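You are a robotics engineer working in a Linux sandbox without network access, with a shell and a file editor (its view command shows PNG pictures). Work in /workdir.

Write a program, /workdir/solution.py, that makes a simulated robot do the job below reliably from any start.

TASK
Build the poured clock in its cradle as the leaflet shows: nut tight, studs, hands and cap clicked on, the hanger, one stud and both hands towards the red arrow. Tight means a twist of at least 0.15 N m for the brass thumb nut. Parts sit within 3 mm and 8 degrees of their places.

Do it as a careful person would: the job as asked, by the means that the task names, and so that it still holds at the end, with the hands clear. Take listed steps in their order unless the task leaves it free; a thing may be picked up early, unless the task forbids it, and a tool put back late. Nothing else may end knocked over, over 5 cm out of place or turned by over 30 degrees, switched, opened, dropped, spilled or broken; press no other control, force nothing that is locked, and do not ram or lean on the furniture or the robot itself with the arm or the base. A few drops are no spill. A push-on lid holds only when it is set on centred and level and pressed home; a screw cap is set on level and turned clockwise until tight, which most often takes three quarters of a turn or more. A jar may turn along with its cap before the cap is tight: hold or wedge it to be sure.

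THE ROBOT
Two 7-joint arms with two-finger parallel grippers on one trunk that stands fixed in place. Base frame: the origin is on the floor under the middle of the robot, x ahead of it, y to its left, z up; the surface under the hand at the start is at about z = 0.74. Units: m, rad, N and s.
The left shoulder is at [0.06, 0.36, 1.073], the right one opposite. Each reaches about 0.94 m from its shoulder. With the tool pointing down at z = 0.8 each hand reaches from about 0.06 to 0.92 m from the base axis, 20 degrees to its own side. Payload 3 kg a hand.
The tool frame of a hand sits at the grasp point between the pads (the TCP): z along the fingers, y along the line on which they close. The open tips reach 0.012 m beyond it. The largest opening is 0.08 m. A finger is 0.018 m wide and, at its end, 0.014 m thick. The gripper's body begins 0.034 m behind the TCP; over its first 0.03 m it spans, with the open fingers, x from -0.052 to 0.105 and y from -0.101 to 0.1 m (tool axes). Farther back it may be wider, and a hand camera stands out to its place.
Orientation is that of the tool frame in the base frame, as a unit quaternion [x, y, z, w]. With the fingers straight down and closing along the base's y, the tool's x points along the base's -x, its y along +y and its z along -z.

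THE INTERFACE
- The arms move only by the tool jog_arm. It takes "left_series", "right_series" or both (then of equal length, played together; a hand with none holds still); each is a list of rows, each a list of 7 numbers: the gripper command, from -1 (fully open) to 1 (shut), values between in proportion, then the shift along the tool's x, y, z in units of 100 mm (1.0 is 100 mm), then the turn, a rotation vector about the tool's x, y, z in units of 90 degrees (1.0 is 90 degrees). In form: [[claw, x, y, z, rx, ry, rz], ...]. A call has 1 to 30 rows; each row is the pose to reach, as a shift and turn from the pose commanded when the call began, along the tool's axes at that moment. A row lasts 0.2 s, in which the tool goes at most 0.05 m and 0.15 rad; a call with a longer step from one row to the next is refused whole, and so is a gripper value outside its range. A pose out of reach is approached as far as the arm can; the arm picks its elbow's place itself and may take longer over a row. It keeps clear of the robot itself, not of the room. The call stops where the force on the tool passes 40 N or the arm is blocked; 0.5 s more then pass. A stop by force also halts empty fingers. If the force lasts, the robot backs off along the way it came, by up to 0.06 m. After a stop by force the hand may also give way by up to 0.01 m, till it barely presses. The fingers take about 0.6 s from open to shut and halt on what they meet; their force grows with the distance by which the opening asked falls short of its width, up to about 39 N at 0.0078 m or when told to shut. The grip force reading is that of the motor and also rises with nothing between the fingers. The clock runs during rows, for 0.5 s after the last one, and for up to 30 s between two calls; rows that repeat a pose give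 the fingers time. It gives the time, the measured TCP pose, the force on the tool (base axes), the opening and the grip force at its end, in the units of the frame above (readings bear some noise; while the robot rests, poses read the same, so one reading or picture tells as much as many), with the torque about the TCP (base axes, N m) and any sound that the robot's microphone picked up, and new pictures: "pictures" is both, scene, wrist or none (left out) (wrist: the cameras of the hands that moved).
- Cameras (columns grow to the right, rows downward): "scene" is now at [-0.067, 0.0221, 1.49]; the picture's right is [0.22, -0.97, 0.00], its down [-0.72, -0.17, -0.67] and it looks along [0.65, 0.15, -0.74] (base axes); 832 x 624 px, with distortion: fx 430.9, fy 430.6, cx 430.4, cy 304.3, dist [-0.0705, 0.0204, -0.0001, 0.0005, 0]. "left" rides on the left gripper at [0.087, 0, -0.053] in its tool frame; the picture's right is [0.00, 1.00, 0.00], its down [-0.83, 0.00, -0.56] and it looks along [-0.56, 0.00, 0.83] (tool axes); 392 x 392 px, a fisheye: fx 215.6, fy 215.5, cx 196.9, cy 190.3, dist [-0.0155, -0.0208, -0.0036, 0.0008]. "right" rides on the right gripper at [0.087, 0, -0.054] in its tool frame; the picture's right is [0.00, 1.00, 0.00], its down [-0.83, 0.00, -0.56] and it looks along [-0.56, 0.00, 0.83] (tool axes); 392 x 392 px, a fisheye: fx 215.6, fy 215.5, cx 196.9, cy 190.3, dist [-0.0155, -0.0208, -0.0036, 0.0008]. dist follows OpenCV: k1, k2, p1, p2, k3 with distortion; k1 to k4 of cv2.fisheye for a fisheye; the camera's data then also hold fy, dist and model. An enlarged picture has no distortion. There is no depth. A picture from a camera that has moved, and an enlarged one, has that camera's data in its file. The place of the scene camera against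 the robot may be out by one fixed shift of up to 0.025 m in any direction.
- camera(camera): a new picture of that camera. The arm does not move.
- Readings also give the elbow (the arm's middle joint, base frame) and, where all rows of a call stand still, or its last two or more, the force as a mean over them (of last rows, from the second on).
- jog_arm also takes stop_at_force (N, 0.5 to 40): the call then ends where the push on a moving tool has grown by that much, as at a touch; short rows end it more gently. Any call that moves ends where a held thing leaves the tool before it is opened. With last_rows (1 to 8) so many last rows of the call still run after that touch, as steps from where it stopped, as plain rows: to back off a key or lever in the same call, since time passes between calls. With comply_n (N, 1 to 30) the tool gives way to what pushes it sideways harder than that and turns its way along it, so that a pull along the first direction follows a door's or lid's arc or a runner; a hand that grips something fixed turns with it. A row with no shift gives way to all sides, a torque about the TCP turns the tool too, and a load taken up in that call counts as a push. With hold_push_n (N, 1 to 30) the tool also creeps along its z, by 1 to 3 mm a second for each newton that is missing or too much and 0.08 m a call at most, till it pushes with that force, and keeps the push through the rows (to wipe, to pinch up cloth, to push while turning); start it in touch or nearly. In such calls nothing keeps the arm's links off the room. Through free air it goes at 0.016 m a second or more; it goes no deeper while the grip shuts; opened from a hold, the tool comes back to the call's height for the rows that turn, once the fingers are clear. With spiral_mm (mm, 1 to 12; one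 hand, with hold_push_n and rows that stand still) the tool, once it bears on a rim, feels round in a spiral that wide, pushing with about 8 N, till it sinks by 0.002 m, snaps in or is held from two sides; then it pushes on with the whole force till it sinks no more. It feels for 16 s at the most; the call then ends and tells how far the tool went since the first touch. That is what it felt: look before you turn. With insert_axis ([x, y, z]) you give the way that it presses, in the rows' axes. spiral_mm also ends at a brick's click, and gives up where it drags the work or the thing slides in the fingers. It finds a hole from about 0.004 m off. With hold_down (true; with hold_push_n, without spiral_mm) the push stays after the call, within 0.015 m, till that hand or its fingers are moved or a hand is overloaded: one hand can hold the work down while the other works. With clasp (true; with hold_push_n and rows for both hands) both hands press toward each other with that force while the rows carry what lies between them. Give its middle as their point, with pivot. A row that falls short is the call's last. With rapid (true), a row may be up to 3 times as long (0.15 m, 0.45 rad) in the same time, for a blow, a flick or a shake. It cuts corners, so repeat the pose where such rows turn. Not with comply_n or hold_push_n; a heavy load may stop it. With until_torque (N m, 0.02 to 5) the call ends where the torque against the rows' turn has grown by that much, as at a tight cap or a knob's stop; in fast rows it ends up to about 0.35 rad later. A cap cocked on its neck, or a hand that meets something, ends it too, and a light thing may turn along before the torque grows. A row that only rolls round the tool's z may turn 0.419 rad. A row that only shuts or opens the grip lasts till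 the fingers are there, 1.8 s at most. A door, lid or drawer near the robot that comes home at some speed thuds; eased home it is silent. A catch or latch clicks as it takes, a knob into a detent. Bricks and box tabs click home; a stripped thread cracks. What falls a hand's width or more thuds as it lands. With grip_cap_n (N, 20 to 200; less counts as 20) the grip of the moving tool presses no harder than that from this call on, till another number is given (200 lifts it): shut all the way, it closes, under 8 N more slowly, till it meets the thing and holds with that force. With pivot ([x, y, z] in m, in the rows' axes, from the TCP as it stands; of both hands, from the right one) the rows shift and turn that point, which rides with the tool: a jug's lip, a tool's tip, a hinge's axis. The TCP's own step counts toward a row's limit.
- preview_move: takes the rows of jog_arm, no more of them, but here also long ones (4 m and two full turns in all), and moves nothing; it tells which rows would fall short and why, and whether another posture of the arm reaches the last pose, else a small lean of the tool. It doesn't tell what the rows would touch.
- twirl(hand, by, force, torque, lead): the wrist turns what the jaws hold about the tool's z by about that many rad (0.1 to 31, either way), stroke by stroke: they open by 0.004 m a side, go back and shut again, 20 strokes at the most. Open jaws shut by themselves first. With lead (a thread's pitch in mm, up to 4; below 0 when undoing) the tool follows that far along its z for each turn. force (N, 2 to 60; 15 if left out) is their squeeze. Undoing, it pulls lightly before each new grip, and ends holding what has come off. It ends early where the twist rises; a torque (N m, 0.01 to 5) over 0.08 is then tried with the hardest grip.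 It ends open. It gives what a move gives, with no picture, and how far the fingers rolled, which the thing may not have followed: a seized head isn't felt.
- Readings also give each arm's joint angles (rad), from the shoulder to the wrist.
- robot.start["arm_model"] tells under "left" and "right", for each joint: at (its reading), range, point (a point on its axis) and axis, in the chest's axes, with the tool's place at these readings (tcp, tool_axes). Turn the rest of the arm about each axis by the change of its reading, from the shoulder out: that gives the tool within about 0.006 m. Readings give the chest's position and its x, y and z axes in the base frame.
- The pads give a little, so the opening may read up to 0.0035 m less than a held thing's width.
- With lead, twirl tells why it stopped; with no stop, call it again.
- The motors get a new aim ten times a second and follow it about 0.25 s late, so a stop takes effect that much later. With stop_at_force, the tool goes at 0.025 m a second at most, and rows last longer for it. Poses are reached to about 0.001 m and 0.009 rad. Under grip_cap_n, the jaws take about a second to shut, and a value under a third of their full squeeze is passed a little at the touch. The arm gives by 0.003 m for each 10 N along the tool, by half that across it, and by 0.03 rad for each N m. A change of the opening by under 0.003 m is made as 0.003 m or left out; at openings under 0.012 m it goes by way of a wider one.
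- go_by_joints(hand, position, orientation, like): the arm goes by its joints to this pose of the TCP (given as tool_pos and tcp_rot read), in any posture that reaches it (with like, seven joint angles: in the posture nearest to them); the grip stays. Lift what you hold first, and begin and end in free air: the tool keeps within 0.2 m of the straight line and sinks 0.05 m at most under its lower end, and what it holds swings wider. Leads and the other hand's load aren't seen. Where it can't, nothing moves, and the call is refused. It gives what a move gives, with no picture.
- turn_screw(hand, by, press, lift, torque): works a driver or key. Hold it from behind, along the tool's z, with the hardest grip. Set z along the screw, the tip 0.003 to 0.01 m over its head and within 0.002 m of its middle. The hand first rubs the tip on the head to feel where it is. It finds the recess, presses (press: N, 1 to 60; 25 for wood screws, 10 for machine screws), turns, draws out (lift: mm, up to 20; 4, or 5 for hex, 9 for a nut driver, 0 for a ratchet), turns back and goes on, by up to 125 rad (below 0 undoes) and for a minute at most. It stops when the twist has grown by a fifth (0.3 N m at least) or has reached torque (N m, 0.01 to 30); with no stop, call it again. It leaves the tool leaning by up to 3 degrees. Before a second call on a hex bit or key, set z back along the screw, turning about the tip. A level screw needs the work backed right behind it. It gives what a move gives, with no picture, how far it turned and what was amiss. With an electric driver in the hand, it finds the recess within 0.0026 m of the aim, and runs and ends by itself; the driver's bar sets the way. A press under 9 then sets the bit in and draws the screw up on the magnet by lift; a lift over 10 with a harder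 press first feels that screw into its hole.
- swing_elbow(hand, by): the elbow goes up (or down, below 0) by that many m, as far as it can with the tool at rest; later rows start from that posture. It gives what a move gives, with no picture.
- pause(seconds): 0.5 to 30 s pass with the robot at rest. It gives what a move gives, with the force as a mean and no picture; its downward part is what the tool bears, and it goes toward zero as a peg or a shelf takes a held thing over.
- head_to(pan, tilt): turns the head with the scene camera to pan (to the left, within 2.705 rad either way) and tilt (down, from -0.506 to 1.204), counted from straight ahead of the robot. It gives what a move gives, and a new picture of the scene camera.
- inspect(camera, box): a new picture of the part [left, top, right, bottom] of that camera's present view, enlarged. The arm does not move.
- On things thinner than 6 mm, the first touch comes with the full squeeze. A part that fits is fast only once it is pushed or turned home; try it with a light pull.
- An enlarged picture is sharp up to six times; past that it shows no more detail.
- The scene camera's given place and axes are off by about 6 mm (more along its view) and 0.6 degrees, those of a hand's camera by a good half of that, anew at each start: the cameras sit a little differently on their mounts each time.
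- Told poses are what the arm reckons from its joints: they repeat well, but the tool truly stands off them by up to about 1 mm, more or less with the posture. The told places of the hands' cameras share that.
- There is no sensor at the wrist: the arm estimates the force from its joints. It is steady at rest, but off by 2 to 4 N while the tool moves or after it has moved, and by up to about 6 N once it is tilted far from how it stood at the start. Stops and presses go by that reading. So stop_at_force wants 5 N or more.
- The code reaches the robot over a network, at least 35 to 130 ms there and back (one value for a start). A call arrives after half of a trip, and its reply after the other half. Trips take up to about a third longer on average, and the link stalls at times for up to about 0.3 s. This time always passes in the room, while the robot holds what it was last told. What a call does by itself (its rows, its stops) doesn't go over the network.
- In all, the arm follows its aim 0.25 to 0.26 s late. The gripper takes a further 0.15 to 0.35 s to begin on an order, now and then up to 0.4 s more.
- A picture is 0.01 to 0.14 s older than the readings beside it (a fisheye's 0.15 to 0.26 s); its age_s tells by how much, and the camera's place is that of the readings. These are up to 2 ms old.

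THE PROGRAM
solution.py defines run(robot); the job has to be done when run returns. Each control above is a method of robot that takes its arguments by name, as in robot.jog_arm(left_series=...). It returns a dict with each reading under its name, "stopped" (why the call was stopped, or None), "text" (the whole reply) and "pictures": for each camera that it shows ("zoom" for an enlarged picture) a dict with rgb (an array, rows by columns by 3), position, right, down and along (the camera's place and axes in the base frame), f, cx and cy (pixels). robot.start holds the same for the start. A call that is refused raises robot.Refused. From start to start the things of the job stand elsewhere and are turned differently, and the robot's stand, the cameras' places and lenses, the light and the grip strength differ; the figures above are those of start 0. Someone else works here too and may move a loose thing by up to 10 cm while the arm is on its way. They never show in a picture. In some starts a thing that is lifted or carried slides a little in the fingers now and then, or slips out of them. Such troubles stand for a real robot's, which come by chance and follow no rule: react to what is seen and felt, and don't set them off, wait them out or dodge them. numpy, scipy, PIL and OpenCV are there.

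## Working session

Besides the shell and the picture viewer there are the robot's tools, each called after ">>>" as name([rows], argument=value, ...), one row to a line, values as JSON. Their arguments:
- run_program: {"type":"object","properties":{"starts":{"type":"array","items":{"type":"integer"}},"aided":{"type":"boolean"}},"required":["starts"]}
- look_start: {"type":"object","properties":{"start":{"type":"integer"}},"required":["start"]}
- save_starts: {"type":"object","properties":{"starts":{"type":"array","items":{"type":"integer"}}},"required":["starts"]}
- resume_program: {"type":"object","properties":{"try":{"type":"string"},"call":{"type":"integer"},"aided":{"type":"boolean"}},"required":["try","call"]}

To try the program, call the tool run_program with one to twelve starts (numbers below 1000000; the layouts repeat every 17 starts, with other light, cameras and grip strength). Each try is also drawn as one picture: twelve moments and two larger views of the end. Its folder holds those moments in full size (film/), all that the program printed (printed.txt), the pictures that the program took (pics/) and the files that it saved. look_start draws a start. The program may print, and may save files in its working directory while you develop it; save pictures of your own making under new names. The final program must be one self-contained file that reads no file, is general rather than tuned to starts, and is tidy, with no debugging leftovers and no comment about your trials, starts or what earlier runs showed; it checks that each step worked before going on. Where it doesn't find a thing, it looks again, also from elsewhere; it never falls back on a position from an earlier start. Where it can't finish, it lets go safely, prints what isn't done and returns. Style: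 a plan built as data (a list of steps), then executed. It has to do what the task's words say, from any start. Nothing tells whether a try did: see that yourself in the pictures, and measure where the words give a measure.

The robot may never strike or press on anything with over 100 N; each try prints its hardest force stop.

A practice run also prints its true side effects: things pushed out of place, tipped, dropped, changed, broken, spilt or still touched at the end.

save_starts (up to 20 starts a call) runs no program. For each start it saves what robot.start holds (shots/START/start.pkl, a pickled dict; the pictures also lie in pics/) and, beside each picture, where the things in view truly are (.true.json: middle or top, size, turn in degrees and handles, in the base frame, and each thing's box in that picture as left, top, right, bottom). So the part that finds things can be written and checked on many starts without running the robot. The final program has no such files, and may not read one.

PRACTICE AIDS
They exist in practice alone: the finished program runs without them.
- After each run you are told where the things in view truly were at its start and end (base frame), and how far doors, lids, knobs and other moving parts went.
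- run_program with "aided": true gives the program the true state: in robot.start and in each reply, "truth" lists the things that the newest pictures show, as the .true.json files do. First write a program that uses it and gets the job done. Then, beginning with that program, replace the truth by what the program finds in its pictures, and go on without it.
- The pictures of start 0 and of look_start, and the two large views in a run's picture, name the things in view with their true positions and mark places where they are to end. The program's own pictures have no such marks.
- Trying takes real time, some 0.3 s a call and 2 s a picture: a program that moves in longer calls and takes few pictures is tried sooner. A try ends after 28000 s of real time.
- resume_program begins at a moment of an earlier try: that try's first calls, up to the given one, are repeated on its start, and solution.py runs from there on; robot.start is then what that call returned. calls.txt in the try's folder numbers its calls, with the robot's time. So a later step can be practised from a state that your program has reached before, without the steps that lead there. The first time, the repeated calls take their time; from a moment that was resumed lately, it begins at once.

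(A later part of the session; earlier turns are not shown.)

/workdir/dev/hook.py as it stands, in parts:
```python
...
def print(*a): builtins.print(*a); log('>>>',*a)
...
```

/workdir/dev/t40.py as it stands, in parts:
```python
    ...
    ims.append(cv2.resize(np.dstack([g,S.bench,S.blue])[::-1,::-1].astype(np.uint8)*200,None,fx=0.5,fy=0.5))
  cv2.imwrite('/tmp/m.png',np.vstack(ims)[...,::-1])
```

View /workdir/runs/067_start301/film.png

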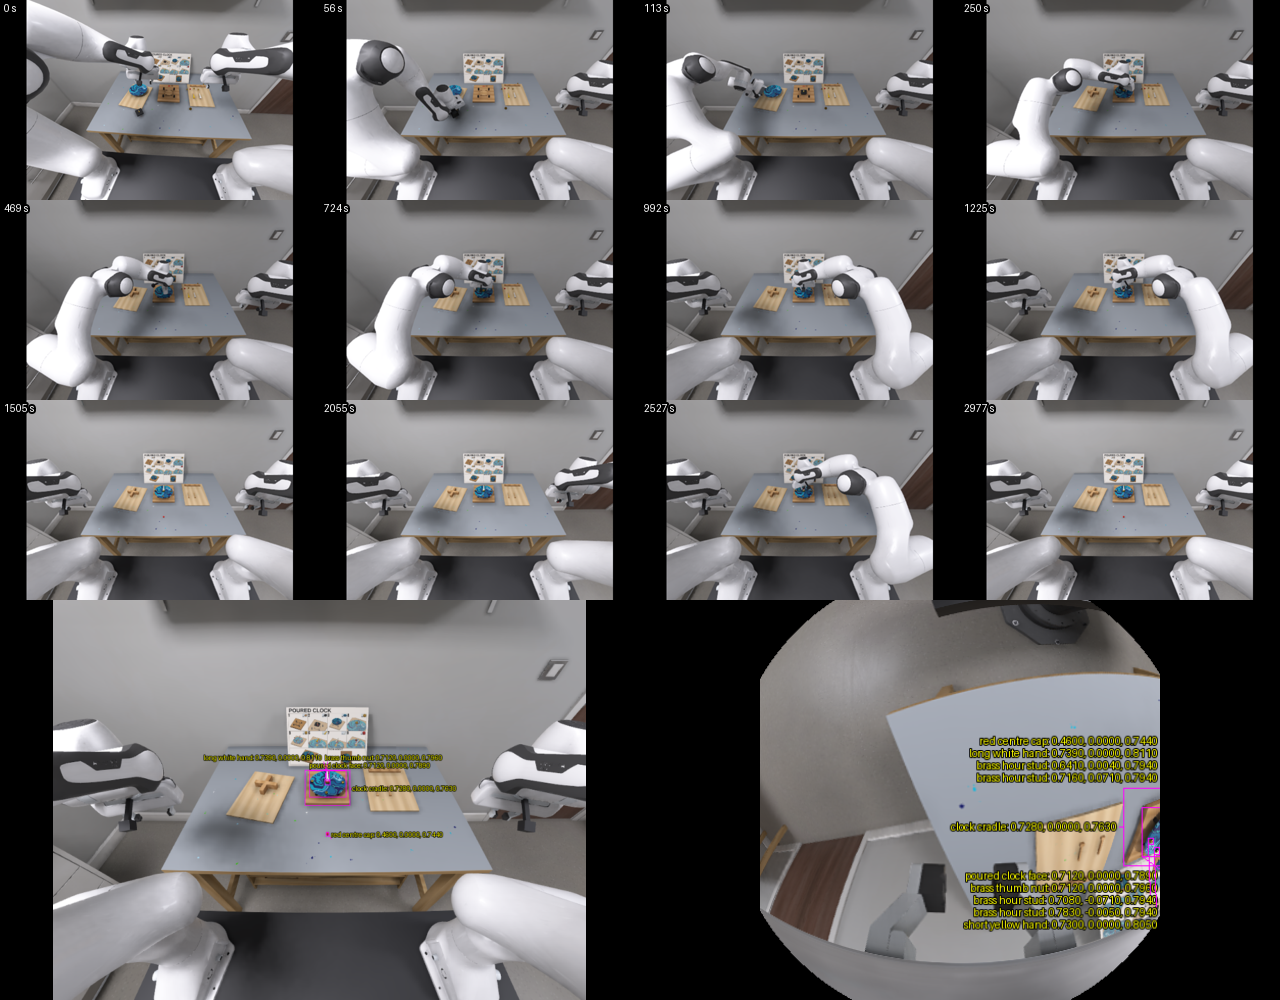

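View /workdir/runs/067_start303/film.png

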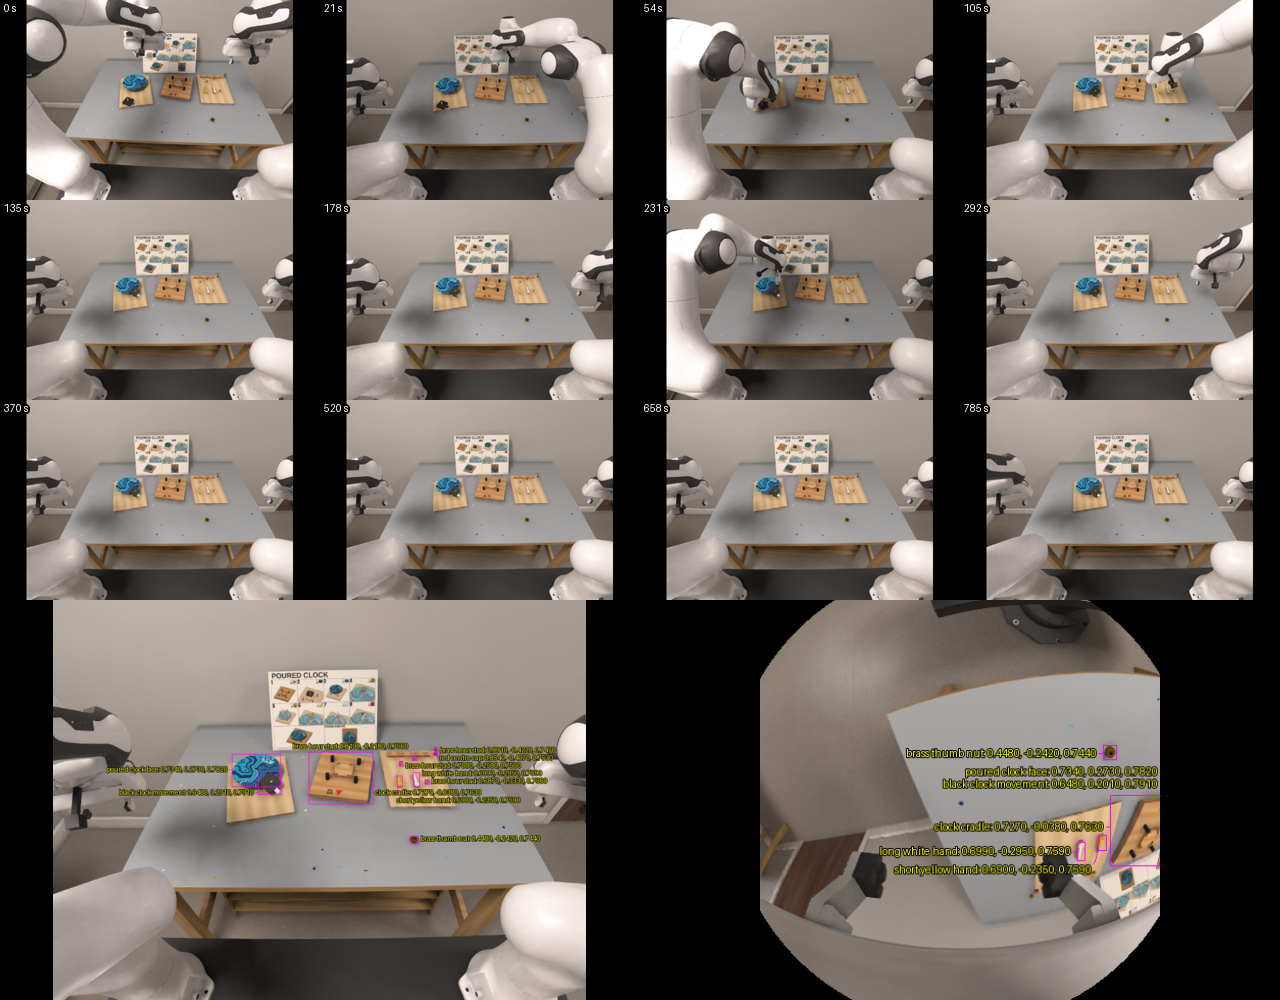

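```bash
cd /workdir/runs; ls 067_start301 067_start301/pics | head -40; ls 067_start301/pics | wc -l; sed -n '420,500p' 067_start301/calls.txt | cut -c1-150
```

```text
067_start301:
calls.txt
film
film.png
pics
printed.txt
solution.py

067_start301/pics:
000_left.json
000_left.png
000_right.json
000_right.png
000_scene.json
000_scene.png
003_zoom.json
003_zoom.png
006_zoom.json
006_zoom.png
007_scene.json
007_scene.png
008_zoom.json
008_zoom.png
009_zoom.json
009_zoom.png
013_zoom.json
013_zoom.png
015_zoom.json
015_zoom.png
019_zoom.json
019_zoom.png
020_zoom.json
020_zoom.png
021_zoom.json
021_zoom.png
022_zoom.json
022_zoom.png
025_zoom.json
025_zoom.png
027_zoom.json
376
420 896.1 s jog_arm
421 898.0 s jog_arm
422 898.8 s jog_arm
423 899.8 s jog_arm
424 901.5 s jog_arm
425 902.2 s jog_arm
426 903.2 s jog_arm
427 904.9 s jog_arm
428 905.6 s jog_arm
429 906.6 s jog_arm
430 907.8 s jog_arm
431 908.5 s jog_arm
432 909.5 s jog_arm
433 910.7 s jog_arm
434 911.5 s jog_arm
435 912.6 s jog_arm
436 914.0 s jog_arm
437 914.7 s jog_arm
438 915.9 s jog_arm
439 917.8 s jog_arm
440 918.5 s jog_arm
441 919.5 s jog_arm
442 920.9 s jog_arm
443 921.6 s jog_arm
444 922.6 s jog_arm
445 924.5 s jog_arm
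446 926.0 s jog_arm
447 927.4 s jog_arm
448 928.4 s jog_arm
449 933.0 s jog_arm
450 933.0 s inspect
451 933.8 s jog_arm
452 935.0 s jog_arm
453 936.6 s jog_arm
454 937.6 s jog_arm
455 938.5 s jog_arm
456 939.5 s jog_arm
457 940.5 s jog_arm
458 942.0 s jog_arm
459 943.8 s jog_arm
460 943.9 s inspect
461 950.5 s jog_arm
462 952.8 s jog_arm
463 952.9 s inspect
464 953.0 s inspect
465 960.1 s jog_arm
466 960.1 s inspect
467 962.5 s jog_arm
468 962.6 s inspect
469 964.1 s jog_arm
470 968.3 s jog_arm
471 968.3 s inspect
472 972.2 s jog_arm
473 972.2 s inspect
474 973.4 s jog_arm
475 974.4 s jog_arm
476 976.4 s jog_arm
477 977.5 s jog_arm
478 978.9 s jog_arm
479 982.7 s jog_arm
480 982.7 s inspect
481 986.8 s jog_arm
482 986.8 s inspect
483 988.1 s jog_arm
484 991.0 s jog_arm
485 991.8 s jog_arm
486 993.1 s jog_arm
487 995.5 s jog_arm
488 996.4 s jog_arm
489 997.6 s jog_arm
490 1000.2 s jog_arm
491 1000.9 s jog_arm
492 1002.1 s jog_arm
493 1004.7 s jog_arm
494 1005.5 s jog_arm
495 1006.6 s jog_arm
496 1009.0 s jog_arm
497 1009.7 s jog_arm
498 1010.9 s jog_arm
499 1013.8 s jog_arm
500 1014.5 s jog_arm
```

```bash
cd /workdir; cat > dev/pm <<'E'
#!/usr/bin/env python3
# pm RUN cols size n1 n2 ...   montage of pics
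import sys,cv2,numpy as np,glob
run,cols,size=sys.argv[1],int(sys.argv[2]),int(sys.argv[3]); ims=[]
for n in sys.argv[4:]:
    for f in glob.glob(f'/workdir/runs/{run}/pics/{int(n):03d}_*.png'):
        im=cv2.imread(f); k=size/max(im.shape[:2]); im=cv2.resize(im,None,fx=k,fy=k,interpolation=cv2.INTER_CUBIC)
        c=np.zeros((size,size,3),np.uint8); c[:im.shape[0],:im.shape[1]]=im[:size,:size]; cv2.putText(c,str(n),(3,18),0,0.6,(255,0,255),2); ims.append(c)
while len(ims)%cols: ims.append(ims[0]*0)
cv2.imwrite('/tmp/m.png',np.vstack([np.hstack(ims[i:i+cols]) for i in range(0,len(ims),cols)]))
E
chmod +x dev/pm; dev/pm 067_start301 4 380 450 460 466 468 471 473 480 482; cp /tmp/m.png /tmp/m1.png; grep inspect runs/067_start301/calls.txt | awk '$1>480{printf "%s ",$1}'; echo; grep inspect runs/067_start303/calls.txt | awk '{printf "%s ",$1}'
```

```text
482 519 528 531 532 535 537 540 542 549 551 558 570 573 574 578 580 583 585 592 594 718 719 722 724 854 855 858 860 863 864 868 870 873 875 882 884 1008 1009 1012 1014 1145 1146 1149 1151 1154 1155 1159 1161 1164 1166 1173 1175 1299 1300 1303 1305 1435 1436 1439 1441 1444 1445 1449 1451 1454 1456 1463 1465 1589 1590 1593 1595 1724 1725 1728 1730 1733 1734 1738 1740 1743 1745 1752 1754 1878 1879 1882 1884 
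3 5 7 8 11 13 16 17 18 19 21 23 26 28 40 41 44 46 49 50 52 56 59 62 64 66 70 71 74 76 79 80 82 85 88 91 93 95 100 101 104 106 109 110 112 115 118 121 123 125 129 130 133 135 138 139 141 144 147 150 152 154 158 159 162 164 167 168 170 173 176 179 181 183 188 189 192 194 197 198 200 203 206 209 211 213 217 218 221 223 226 227 229 233 235 239 240 243 245 248 249 251 254 257 260 262 264 269 270 273 275 278 279 281 284 287 290 292 294 
```

View /tmp/m1.png

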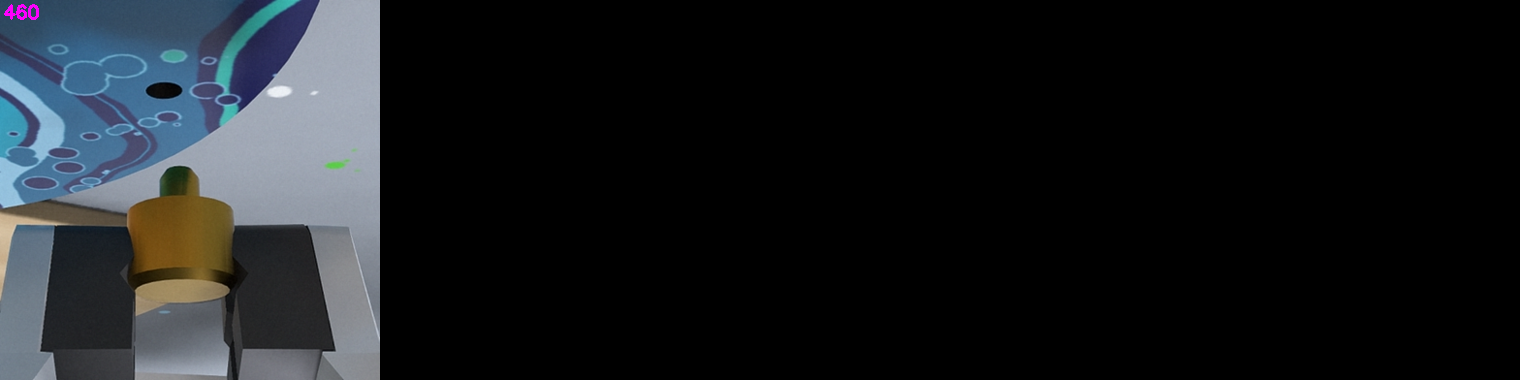

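```bash
cd /workdir; cat > dev/pm <<'E'
#!/usr/bin/env python3
# pm RUN cols size call1 call2 ...   montage of the zoom pics taken at these calls
import sys,cv2,numpy as np,glob
run,cols,size=sys.argv[1],int(sys.argv[2]),int(sys.argv[3]); ims=[]
calls=[int(l.split()[0]) for l in open(f'/workdir/runs/{run}/calls.txt') if 'inspect' in l]
fs=sorted(glob.glob(f'/workdir/runs/{run}/pics/*_zoom.png'),key=lambda f:int(f.split('/')[-1].split('_')[0]))
print(len(calls),len(fs))
for n in sys.argv[4:]:
    f=fs[calls.index(int(n))]
    im=cv2.imread(f); k=size/max(im.shape[:2]); im=cv2.resize(im,None,fx=k,fy=k,interpolation=cv2.INTER_CUBIC)
    c=np.zeros((size,size,3),np.uint8); c[:im.shape[0],:im.shape[1]]=im[:size,:size]; cv2.putText(c,str(n),(3,18),0,0.6,(255,0,255),2); ims.append(c)
while len(ims)%cols: ims.append(ims[0]*0)
cv2.imwrite('/tmp/m.png',np.vstack([np.hstack(ims[i:i+cols]) for i in range(0,len(ims),cols)]))
E
dev/pm 067_start301 4 380 466 468 473 482 519 528 535 537 542 551 558 570 578 585 594 724; cp /tmp/m.png /tmp/m1.png; dev/pm 067_start303 4 380 28 40 41 44 46 49 52 56
```

```text
184 184
119 119
```

View /tmp/m1.png

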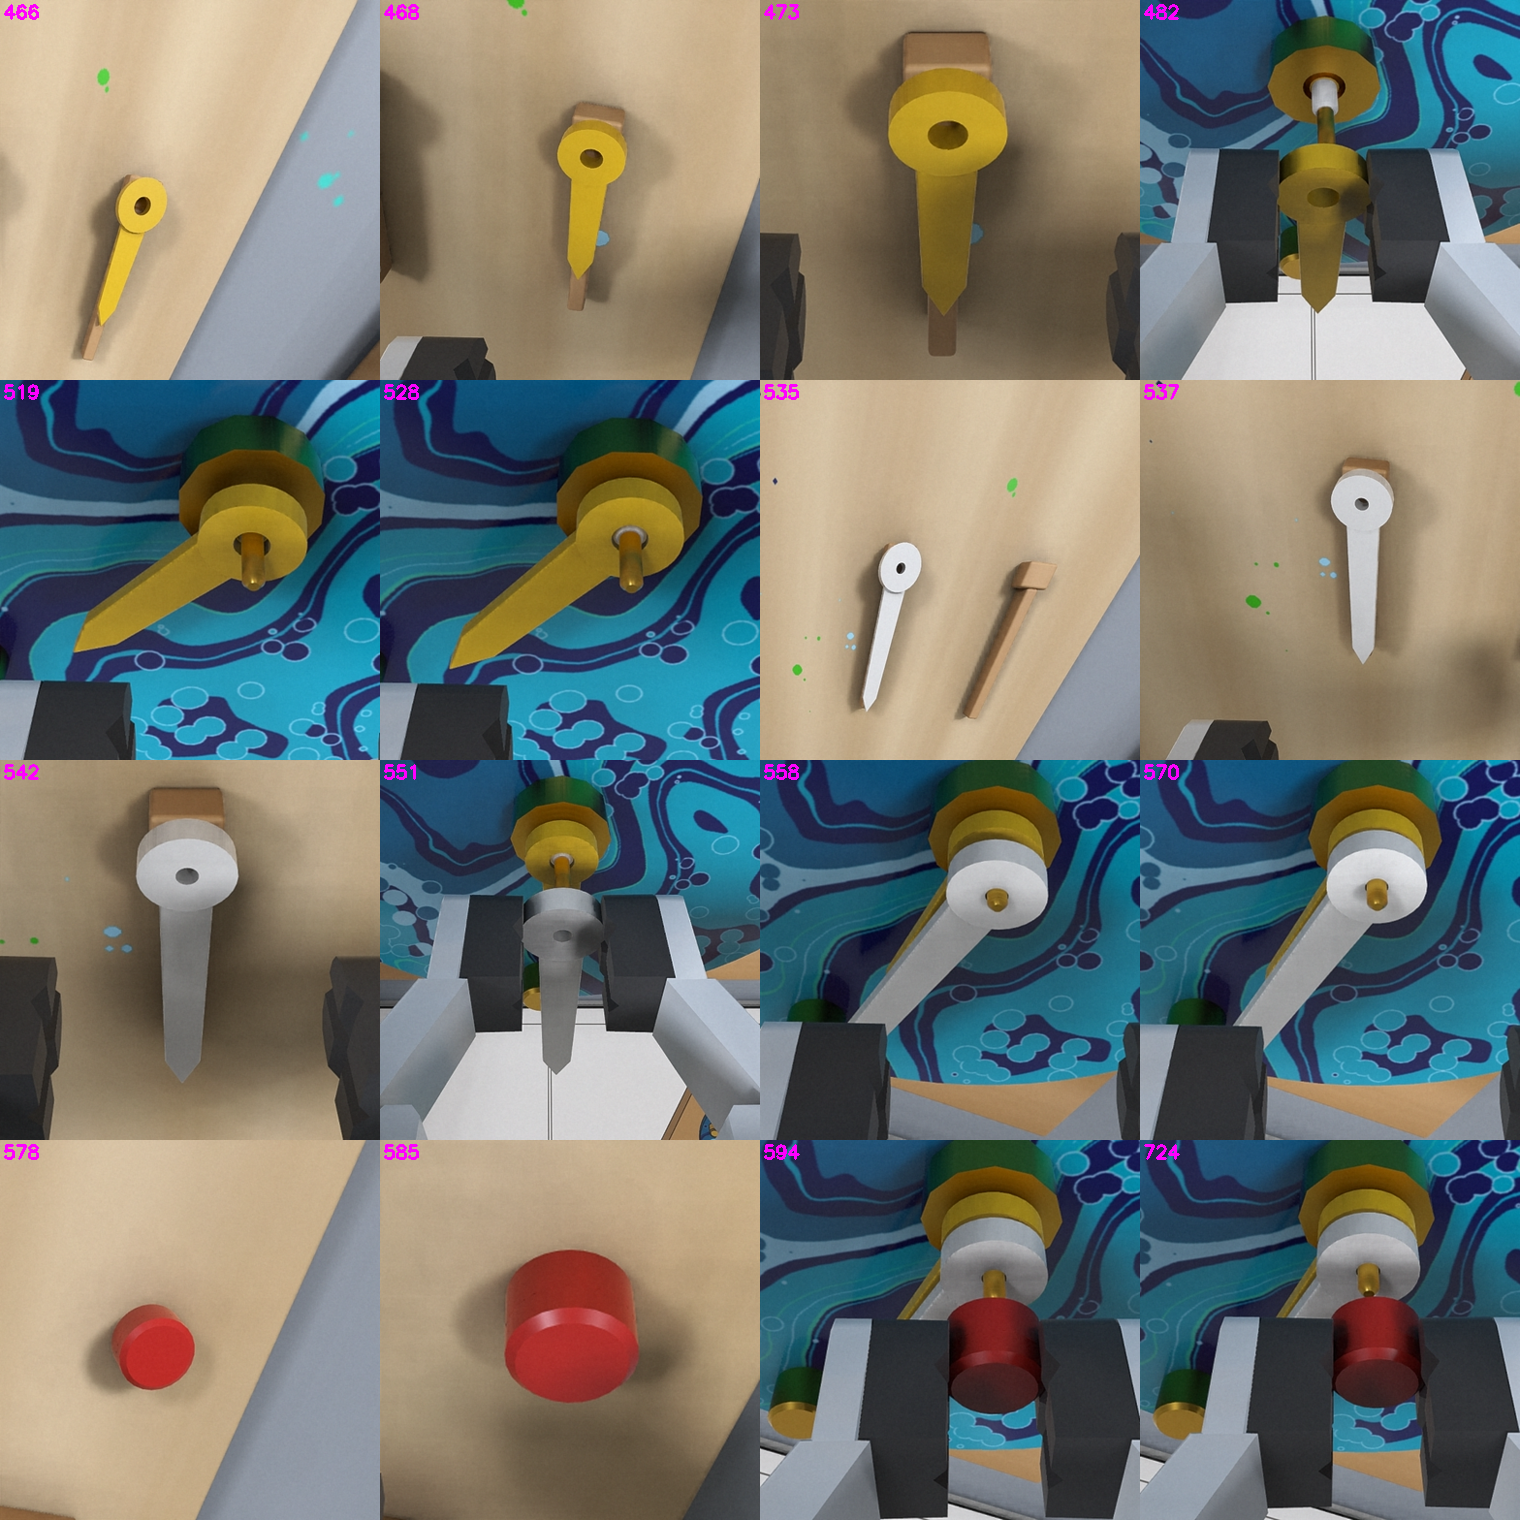

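View /tmp/m.png

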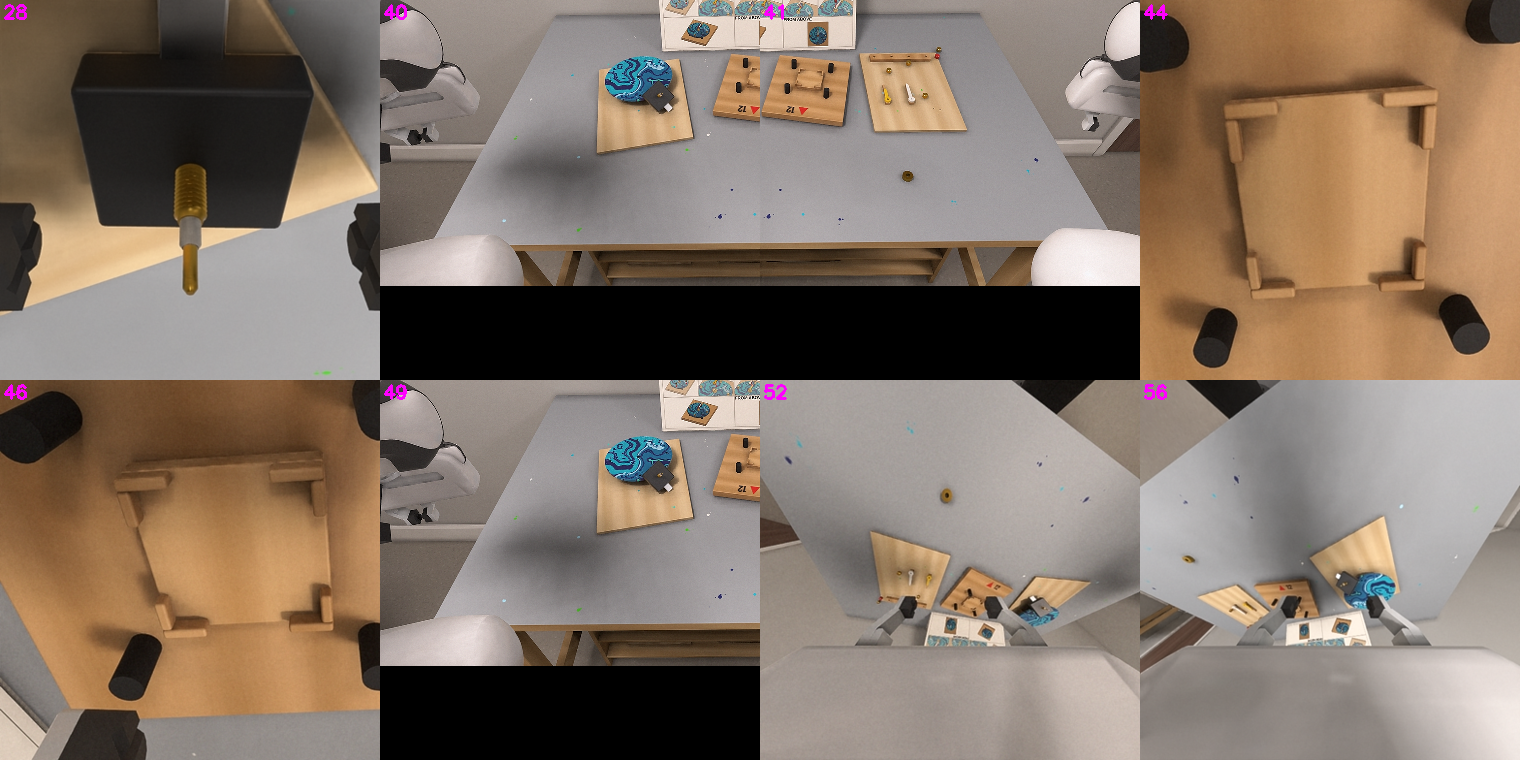

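```bash
cd /workdir; dev/mk 10 2
```

```text
(no output)
```

>>> run_program(starts=[301,303], aided=true)

```text
start 301: the program ran to its end; ended at 1144 s after 602 calls; force stops 0; side effects: none; picture: runs/068_start301/film.png
truly, at the start (base frame, m): clock cradle middle [0.728, 0.0, 0.763], turned -90.0 degrees; black clock movement middle [0.472, 0.232, 0.768], turned 122.0 degrees; poured clock face middle [0.727, 0.294, 0.782], turned -102.0 degrees; brass thumb nut middle [0.548, -0.191, 0.744], turned -34.0 degrees; short yellow hand middle [0.69, -0.235, 0.759], turned -90.0 degrees; long white hand middle [0.699, -0.295, 0.759], turned -90.0 degrees; clock face board middle [0.679, 0.304, 0.759], turned -102.0 degrees; clock hand board middle [0.728, -0.3, 0.749], turned -90.0 degrees
truly, at the end (base frame, m): clock cradle middle [0.728, 0.001, 0.763], turned -90.0 degrees; black clock movement middle [0.722, 0.001, 0.794], turned -90.0 degrees; poured clock face middle [0.713, 0.001, 0.789], turned -91.0 degrees; brass thumb nut middle [0.713, 0.001, 0.796], turned -37.0 degrees; brass hour stud middle [0.712, -0.07, 0.794], turned -42.0 degrees; brass hour stud middle [0.714, 0.072, 0.794], turned -1.0 degrees; brass hour stud middle [0.642, 0.002, 0.794], turned -169.0 degrees; brass hour stud middle [0.784, 0.0, 0.794], turned 158.0 degrees; short yellow hand middle [0.731, 0.0, 0.805], turned -92.0 degrees; long white hand middle [0.74, 0.001, 0.811], turned -90.0 degrees; red centre cap middle [0.713, 0.001, 0.818], turned -47.0 degrees
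The clock is built.

start 303: the program ran to its end; ended at 1209 s after 565 calls; force stops 0; side effects: none; picture: runs/068_start303/film.png
truly, at the start (base frame, m): clock cradle middle [0.727, -0.038, 0.763], turned 79.0 degrees; black clock movement middle [0.56, 0.28, 0.773], turned 158.0 degrees; poured clock face middle [0.734, 0.273, 0.782], turned -78.0 degrees; brass thumb nut middle [0.448, -0.242, 0.744], turned -168.0 degrees; brass hour stud middle [0.788, -0.258, 0.756], turned -174.0 degrees; brass hour stud middle [0.687, -0.333, 0.756], turned -61.0 degrees; brass hour stud middle [0.891, -0.422, 0.747], turned 115.0 degrees; brass hour stud middle [0.819, -0.318, 0.756], turned 61.0 degrees; short yellow hand middle [0.69, -0.235, 0.759], turned -90.0 degrees; long white hand middle [0.699, -0.295, 0.759], turned -90.0 degrees; red centre cap middle [0.854, -0.407, 0.753], turned 22.0 degrees; clock face board middle [0.685, 0.263, 0.759], turned -78.0 degrees; clock hand board middle [0.728, -0.3, 0.749], turned -90.0 degrees
truly, at the end (base frame, m): clock cradle middle [0.727, -0.039, 0.763], turned 79.0 degrees; black clock movement middle [0.732, -0.04, 0.794], turned 80.0 degrees; poured clock face middle [0.742, -0.041, 0.789], turned -102.0 degrees; brass thumb nut middle [0.741, -0.042, 0.796], turned 156.0 degrees; brass hour stud middle [0.756, 0.028, 0.794], turned -154.0 degrees; brass hour stud middle [0.811, -0.056, 0.794], turned 1.0 degrees; brass hour stud middle [0.672, -0.026, 0.794], turned 148.0 degrees; brass hour stud middle [0.727, -0.111, 0.794], turned 77.0 degrees; short yellow hand middle [0.723, -0.038, 0.805], turned 80.0 degrees; long white hand middle [0.714, -0.038, 0.811], turned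 82.0 degrees; red centre cap middle [0.741, -0.042, 0.818], turned 85.0 degrees
movement into the nest, hanger to the arrow: the movement has slipped out of the fingers
nut tight, a stud hole to the arrow: the nut has slipped out of the fingers
The clock is built.
```

```bash
cd /workdir; cat dev/lg; grep -n "measure<\|likeliest\|measure_clock\|fit_movement\|fit_face\|read_skew" runs/068_start301/log.txt | grep obs | head -12 | cut -c1-220; awk '/=== step 8/,0' runs/068_start301/log.txt | grep -v "travel\|route\|rise" | cut -c1-190 | head -150
```

```text
#!/bin/bash
# lg RUN [FIRSTSTEP [LASTSTEP]] : compact log
d=$(ls -d /workdir/runs/*$1* | tail -1)
sed -n "/=== step ${2:-[0-9]*} /,/=== step $((${3:-98}+1)) /p" $d/log.txt | grep -v "s travel\|s rise\|s grip\|s let_go\|s park\|s press${X:+\|$X}" | sed 's/stopped in row [0-9]* ([a-z]* hand): the force on the tool changed.*/TOUCH/; s/  */ /g; s/\[ /[/g; s/-0\b/0/g; s/\. /,/g; s/\.\]/]/g; s/identify<measure/ident/; s/check_load/load/; s/ tilt / t/; s/ yaw / y/' | cut -c1-${W:-150}
55:   obs16 lift_face<fit_face s0.85 [726.2 294.  779.3] yaw -0.0 tilt 0.0 d[-1.3 -0.5 -0. ] || face[727, 294, 782]y-12t0 movement[722, 0, 794]y0t0
62:   obs17 hold_face<fit_face s0.85 [710.7   0.2 829.3] yaw -160.1 tilt 18.0 d[-1.4 -1.4 -0.3] || face[713, 0, 832]y-14t18 movement[722, 0, 794]y0t0
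64:   obs18 hold_face<fit_face s0.86 [711.9   1.2 830.1] yaw -160.1 tilt 18.0 d[ 0.1 -0.1 -0. ] || face[714, 1, 833]y-14t18 movement[722, 0, 794]y0t0
66:   obs19 check_cradle<fit_face s0.95 [713.   -0.9 741.6] yaw 0.0 tilt 0.0 d[ 0.7 -1.2 -0. ] || cradle[728, 0, 763]y0t0 movement[722, 0, 794]y0t0
118:   obs30 read_skew<align_face s0.95 [713.4   0.7 786.7] yaw -0.3 tilt 0.0 d[ 1.   0.3 -0.9] || face[713, 0, 789]y-16t0 movement[722, 0, 794]y-1t0
129:   obs32 read_skew<align_face s0.95 [713.4   1.  786.7] yaw -0.3 tilt 0.0 d[-0.   0.3 -0. ] || face[713, 1, 789]y-3t0 movement[722, 0, 794]y0t0
140:   obs34 read_skew<align_face s0.95 [713.6   1.  786.4] yaw -0.3 tilt 0.0 d[ 0.3  0.  -0.3] || face[714, 0, 789]y-1t0 movement[722, 0, 794]y0t0
164:   obs40 read_skew<fit_nut s0.95 [713.1   1.7 786.3] yaw -0.3 tilt 0.0 d[-0.5  0.7 -0.1] || face[713, 1, 789]y0t0 nut[713, 1, 796]y53t0
=== step 8 at call 447 real 1035s: yellow hand clicked on, to the arrow
   survey fac:[721 1] nut:[716 1] stu:[710 -70],[709 73],[639 2],[779 0] yel:[671 -235] whi:[675 -296] cap:[797 -214]
   obs82 fitted<identify s0.93 [ 672.5 -234.4  759.1] yaw -0.1 tilt 0.4 d[1.3 0.9 2.1] || yellow[690, -235, 759]y0t0 white[699, -295, 759]y0t0
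   obs84 spot<sight s0.91 [ 673.1 -234.8  758.2] yaw -0.1 tilt 0.6 d[ 0.6 -0.4 -0.9] || yellow[690, -235, 759]y0t0 white[699, -295, 759]y0t0
   obs85 spot<sight s0.89 [ 673.1 -234.2  758.1] yaw -0.1 tilt 0.6 d[ 0.   0.5 -0.1] || yellow[690, -235, 759]y0t0 white[699, -295, 759]y0t0
461 930s grip<close_on r [ 672.4 -234.2  795.6] hd -0 ln 1 rl -0 F[-0.  1.  0.] w25.6  
462 930s lower<close_on r [ 672.6 -234.2  778.2] hd -0 ln 1 rl -0 F[-0.  1.  1.] w25.6  
463 932s lower<close_on r [ 673.2 -234.2  770.2] hd -0 ln 1 rl -0 F[-0.  1.  0.] w25.6  
464 934s grip<close_on r [ 673.2 -234.3  770.3] hd -0 ln 1 rl 0 F[-0.  1. -0.] w14.7  
   obs86 see_load<spot s0.88 [-0.   0.3 11.7] yaw -179.4 tilt 179.6 d[-0.   0.3 -0.5]
   obs87 spot<sight s0.87 [714.6   1.2 803.8] yaw -0.2 tilt 0.0 d[ 1.5 -0.5  0.3] || nut[714, 1, 796]y52t0 movement[723, 1, 794]y0t0
   obs88 see_load<spot s0.79 [-0.   0.2 11.8] yaw -179.5 tilt 179.7 d[ 0.  -0.1  0.1]
   obs89 spot<sight s0.84 [714.7   1.4 804.2] yaw -0.3 tilt 0.0 d[0.  0.2 0.3] || nut[714, 1, 796]y52t0 movement[723, 1, 794]y0t0
470 944s insert<seat_part r [715.1   1.7 831. ] hd 0 ln 0 rl 0 F[-2. -0.  0.] w14.7  
471 947s lower<insert r [715.    1.4 817.3] hd 0 ln 0 rl 0 F[-1.  0.  4.] w14.7  
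472 949s let_go<click_on r [715.    1.3 815.5] hd 0 ln 0 rl 0 F[-0.  1.  1.] w24.7  
   obs90 spot<glance s0.85 [715.3   2.2 804.6] yaw -3.0 tilt 5.3 d[0.6 0.8 0.3] || nut[714, 1, 796]y52t0 movement[723, 1, 794]y0t0
477 955s grip<click_on r [714.7   1.7 851.6] hd 30 ln 0 rl 0 F[-1.  0. -1.] w9.5  
478 956s lower<press r [715.9   2.9 825.7] hd 30 ln 0 rl 0 F[-1.  1.  0.] w9.5  
479 958s lower<press r [715.8   2.4 822.5] hd 30 ln 0 rl 0 F[-1.  0. -0.] w9.5 stopped in row 5 (right hand): the force on the tool changed 
480 959s press<click_on r [715.5   2.6 822.3] hd 30 ln -0 rl 0 F[-2. -0.  5.] w9.5  
481 960s press<click_on r [715.5   2.6 822.1] hd 30 ln -0 rl -0 F[-1. -1.  8.] w9.5  
482 961s press<click_on r [715.8   2.3 820.8] hd 30 ln -0 rl 0 F[-3. -2. 11.] w9.5  snap
   obs91 spot<glance s0.87 [714.6   1.6 804.2] yaw -2.7 tilt 1.4 d[-0.1  0.1 -0.1] || nut[714, 1, 796]y52t0 movement[723, 1, 794]y0t0
=== step 9 at call 486 real 1098s: white hand clicked on, to the arrow
   survey fac:[722 2] stu:[710 -69],[639 2],[710 73],[781 0] yel:[715 2] whi:[676 -296] cap:[798 -214]
   obs92 fitted<identify s0.94 [ 672.8 -294.2  758.3] yaw -0.1 tilt 0.5 d[-3.3  1.5  1.3] || white[699, -295, 759]y0t0 face[714, 1, 789]y-1t0
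   obs94 spot<sight s0.91 [ 672.9 -294.6  757.7] yaw -0.1 tilt 0.5 d[ 0.1 -0.4 -0.6] || white[699, -295, 759]y0t0 cap[796, -214, 753]y27t0
   obs95 spot<sight s0.93 [ 673.  -294.4  758. ] yaw -0.1 tilt 0.5 d[0.1 0.2 0.2] || white[699, -295, 759]y0t0 face[714, 1, 789]y-1t0
501 995s grip<close_on r [ 672.9 -294.2  794.5] hd -0 ln 1 rl -0 F[0. 1. 1.] w26.0  
502 996s lower<close_on r [ 673.3 -294.   777.8] hd -0 ln 1 rl -0 F[0. 1. 2.] w26.0  
503 998s lower<close_on r [ 673.4 -294.2  769.4] hd -0 ln 1 rl -0 F[0. 1. 2.] w26.0  
504 1000s grip<close_on r [ 673.4 -294.1  769.5] hd -0 ln 1 rl -0 F[0. 1. 2.] w14.7  
   obs96 see_load<spot s0.87 [ 0.3  0.3 11.4] yaw -179.5 tilt 179.1 d[-0.   0.3 -0.2]
   obs97 spot<sight s0.86 [714.6   1.5 809.5] yaw -1.9 tilt 0.0 d[ 1.4 -0.2  0.2] || nut[714, 1, 796]y52t0 movement[723, 1, 794]y0t0
   obs98 see_load<spot s0.84 [ 0.3  0.2 11.3] yaw -179.5 tilt 179.6 d[ 0.  -0.  -0.1]
   obs99 spot<sight s0.74 [714.6   1.5 810.3] yaw -2.0 tilt 0.0 d[ 0.  -0.   0.8] || nut[714, 1, 796]y52t0 yellow[732, 0, 805]y-2t0
510 1011s insert<seat_part r [714.8   1.  830.8] hd 0 ln 0 rl 0 F[-0.  1. -0.] w14.7  
511 1013s lower<insert r [715.    1.5 822.4] hd 0 ln 0 rl 0 F[ 0. -0.  4.] w14.7  
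512 1015s let_go<click_on r [714.8   1.3 820.3] hd 0 ln 0 rl 0 F[ 0.  0. -0.] w24.7  
   obs100 spot<glance s0.91 [714.9   2.1 810.8] yaw -1.3 tilt 2.6 d[0.3 0.6 0.8] || nut[714, 1, 796]y52t0 yellow[732, 0, 805]y-2t0
517 1021s grip<click_on r [714.7   1.  857.1] hd 30 ln 0 rl -0 F[ 0.  1. -0.] w9.4  
518 1022s lower<press r [714.8   2.1 831.1] hd 30 ln 0 rl -0 F[-0.  1.  1.] w9.4  
519 1024s lower<press r [715.4   2.5 827.7] hd 30 ln -0 rl 0 F[-0.  1.  1.] w9.4 stopped in row 5 (right hand): the force on the tool changed 
520 1025s press<click_on r [715.4   2.7 827.6] hd 30 ln 0 rl -0 F[0. 0. 5.] w9.4  
521 1026s press<click_on r [715.9   2.9 827.5] hd 30 ln -0 rl 0 F[-0.  2.  9.] w9.5  
522 1027s press<click_on r [716.2   2.9 827.6] hd 30 ln -0 rl 0 F[-2.  1. 11.] w9.5  
523 1028s press<click_on r [716.3   2.8 827.5] hd 30 ln 0 rl 0 F[-4. -1. 16.] w9.5  
524 1029s press<click_on r [715.8   2.7 826.6] hd 30 ln -0 rl -0 F[-3. -1. 18.] w9.4  snap
   obs101 spot<glance s0.91 [714.1   1.4 810.1] yaw -0.8 tilt 1.7 d[-0.5 -0.1 -0. ] || nut[714, 1, 796]y52t0 movement[723, 1, 794]y0t0
=== step 10 at call 528 real 1167s: cap clicked on
   survey fac:[721 1] nut:[720 1] stu:[709 73],[709 -69],[639 2],[779 0] whi:[723 2] cap:[797 -214]
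   obs102 fitted<identify s0.92 [ 796.8 -213.2  750.1] yaw 0.0 tilt 0.0 d[-0.2  0.5  1.1] || cap[796, -214, 753]y27t0 cradle[728, 1, 763]y0t0
   obs104 spot<sight s0.93 [ 796.6 -213.8  750.2] yaw -0.0 tilt 0.1 d[-0.1 -0.6  0.1] || cap[796, -214, 753]y27t0 cradle[728, 1, 763]y0t0
   obs105 spot<sight s0.94 [ 796.6 -213.3  750.6] yaw -0.0 tilt 0.1 d[0.  0.5 0.4] || cap[796, -214, 753]y27t0 cradle[728, 1, 763]y0t0
544 1067s grip<close_on r [ 796.9 -213.5  789.4] hd 15 ln -0 rl 0 F[0. 0. 0.] w22.6  
545 1068s lower<close_on r [ 796.6 -213.6  774.6] hd 15 ln -0 rl 0 F[0. 0. 1.] w22.6  
546 1070s lower<close_on r [ 796.9 -213.7  766.3] hd 15 ln -0 rl 0 F[0. 1. 2.] w22.6  
547 1071s grip<close_on r [ 796.9 -213.8  766.4] hd 15 ln -0 rl 0 F[0. 0. 2.] w11.7  
   obs106 see_load<spot s0.84 [ 0.1  0.3 15.7] yaw -180.0 tilt 178.8 d[ 0.   0.3 -0.1]
   obs107 spot<sight s0.93 [714.2   1.6 813.5] yaw 0.2 tilt 0.0 d[ 1.  -0.1  0.1] || nut[714, 1, 796]y52t0 yellow[732, 0, 805]y-2t0
   obs108 see_load<spot s0.81 [ 0.1  0.3 15.5] yaw -180.0 tilt 178.9 d[ 0.   0.  -0.1]
   obs109 spot<sight s0.81 [714.4   1.4 813.8] yaw 0.2 tilt 0.0 d[ 0.2 -0.3  0.3] || cap[713, 1, 828]y42t0 nut[714, 1, 796]y52t0
553 1082s insert<seat_part r [714.9   1.2 835.6] hd 30 ln 1 rl -0 F[-0.  0.  0.] w11.7  
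554 1083s lower<insert r [715.    1.5 831.4] hd 30 ln 1 rl -0 F[0. 0. 2.] w11.7 stopped in row 6 (right hand): the force on the tool changed 
556 1085s insert<seat_part r [713.9   1.4 836.2] hd 30 ln 1 rl -0 F[ 0.  0. -1.] w11.7  
557 1086s lower<insert r [714.3   1.2 831.4] hd 30 ln 1 rl -0 F[0. 1. 0.] w11.7 stopped in row 5 (right hand): the force on the tool changed 
559 1088s insert<seat_part r [715.6   1.6 835.8] hd 30 ln 1 rl 0 F[-0.  0. -1.] w11.7  
560 1090s lower<insert r [716.1   1.5 834.6] hd 30 ln 1 rl 0 F[-0.  0. -0.] w11.7 stopped in row 4 (right hand): the force on the tool changed 
562 1091s insert<seat_part r [715.2   0.3 836.6] hd 30 ln 1 rl -0 F[-0.  0. -1.] w11.7  
563 1092s lower<insert r [715.2   0.4 834.5] hd 30 ln 1 rl -0 F[-0. -0.  0.] w11.7 stopped in row 3 (right hand): the force on the tool changed 
565 1094s insert<seat_part r [714.5   1.9 835.4] hd 30 ln 1 rl -0 F[-1. -1. -1.] w11.7  
566 1096s lower<insert r [714.7   2.  831.5] hd 30 ln 1 rl -0 F[-1. -1. -1.] w11.7 stopped in row 5 (right hand): the force on the tool changed 
568 1098s insert<seat_part r [714.7   0.2 835.5] hd 30 ln 1 rl -0 F[-0. -0. -1.] w11.7  
569 1099s lower<insert r [714.4   0.3 834.5] hd 30 ln 1 rl -0 F[-1. -0. -0.] w11.7 stopped in row 3 (right hand): the force on the tool changed 
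571 1100s insert<seat_part r [713.5   2.  836. ] hd 30 ln 1 rl 0 F[-0.  0. -1.] w11.7  
572 1102s lower<insert r [713.1   1.4 831.4] hd 30 ln 1 rl 0 F[-1.  0.  1.] w11.7 stopped in row 5 (right hand): the force on the tool changed 
574 1104s insert<seat_part r [717.2   1.  835.6] hd 30 ln 1 rl -0 F[-1. -0. -1.] w11.7  
575 1105s lower<insert r [716.8   1.2 834.4] hd 30 ln 1 rl -0 F[-0.  0. -0.] w11.7 stopped in row 5 (right hand): the force on the tool changed 
577 1107s insert<seat_part r [715.4   2.3 835. ] hd 30 ln 1 rl -0 F[ 0.  0. -1.] w11.7  
578 1108s lower<insert r [715.9   2.6 834.3] hd 30 ln 1 rl -0 F[ 1.  0. -0.] w11.7 stopped in row 5 (right hand): the force on the tool changed 
580 1110s insert<seat_part r [714.3   2.3 835.9] hd 30 ln 1 rl -0 F[0. 0. 0.] w11.7  
581 1112s lower<insert r [714.8   1.7 831.4] hd 30 ln 1 rl -0 F[-0. -0. -0.] w11.7 stopped in row 6 (right hand): the force on the tool changed 
582 1114s let_go<click_on r [714.8   1.8 831.4] hd 30 ln 1 rl -0 F[-0.  0. -1.] w21.7  
   obs110 spot<glance s0.89 [714.8   2.5 815.2] yaw -0.3 tilt 0.2 d[0.5 1.1 1.1] || cap[714, 2, 819]y42t0 nut[714, 1, 796]y53t0
587 1119s grip<click_on r [714.1   1.4 865.7] hd 30 ln -0 rl 0 F[-0.  0. -0.] w0.0  
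588 1120s lower<press r [714.6   2.6 840.1] hd 30 ln -0 rl 0 F[-0.  0. -0.] w0.0  
589 1122s lower<press r [714.6   2.6 837.1] hd 30 ln -0 rl 0 F[0. 0. 1.] w0.0 stopped in row 4 (right hand): the force on the tool changed 
590 1123s press<click_on r [714.8   2.7 837. ] hd 30 ln 0 rl -0 F[-2. -0.  5.] w0.0  
591 1124s press<click_on r [715.    2.9 836.8] hd 30 ln -0 rl -0 F[-3. -1.  8.] w0.0  
592 1125s press<click_on r [715.1   2.8 836.8] hd 30 ln -0 rl -0 F[-1. -0. 11.] w0.0  
593 1126s press<click_on r [715.1   2.8 836.6] hd 30 ln -0 rl -0 F[-4. -1. 16.] w0.0  
594 1127s press<click_on r [715.    2.7 835.6] hd 30 ln -0 rl -0 F[-5. -2. 18.] w0.0  snap
   obs111 spot<glance s0.88 [713.8   1.5 814.4] yaw -0.3 tilt 0.2 d[-0.6  0.1  0.4] || cap[713, 1, 818]y43t0 nut[713, 1, 796]y53t0
>>> The clock is built.
599 1133s let_go<recover r [714.5   1.  865.8] hd 30 ln 0 rl 0 F[ 0.  0. -0.] w40.0  
=== end at call 602 real 1298s
```

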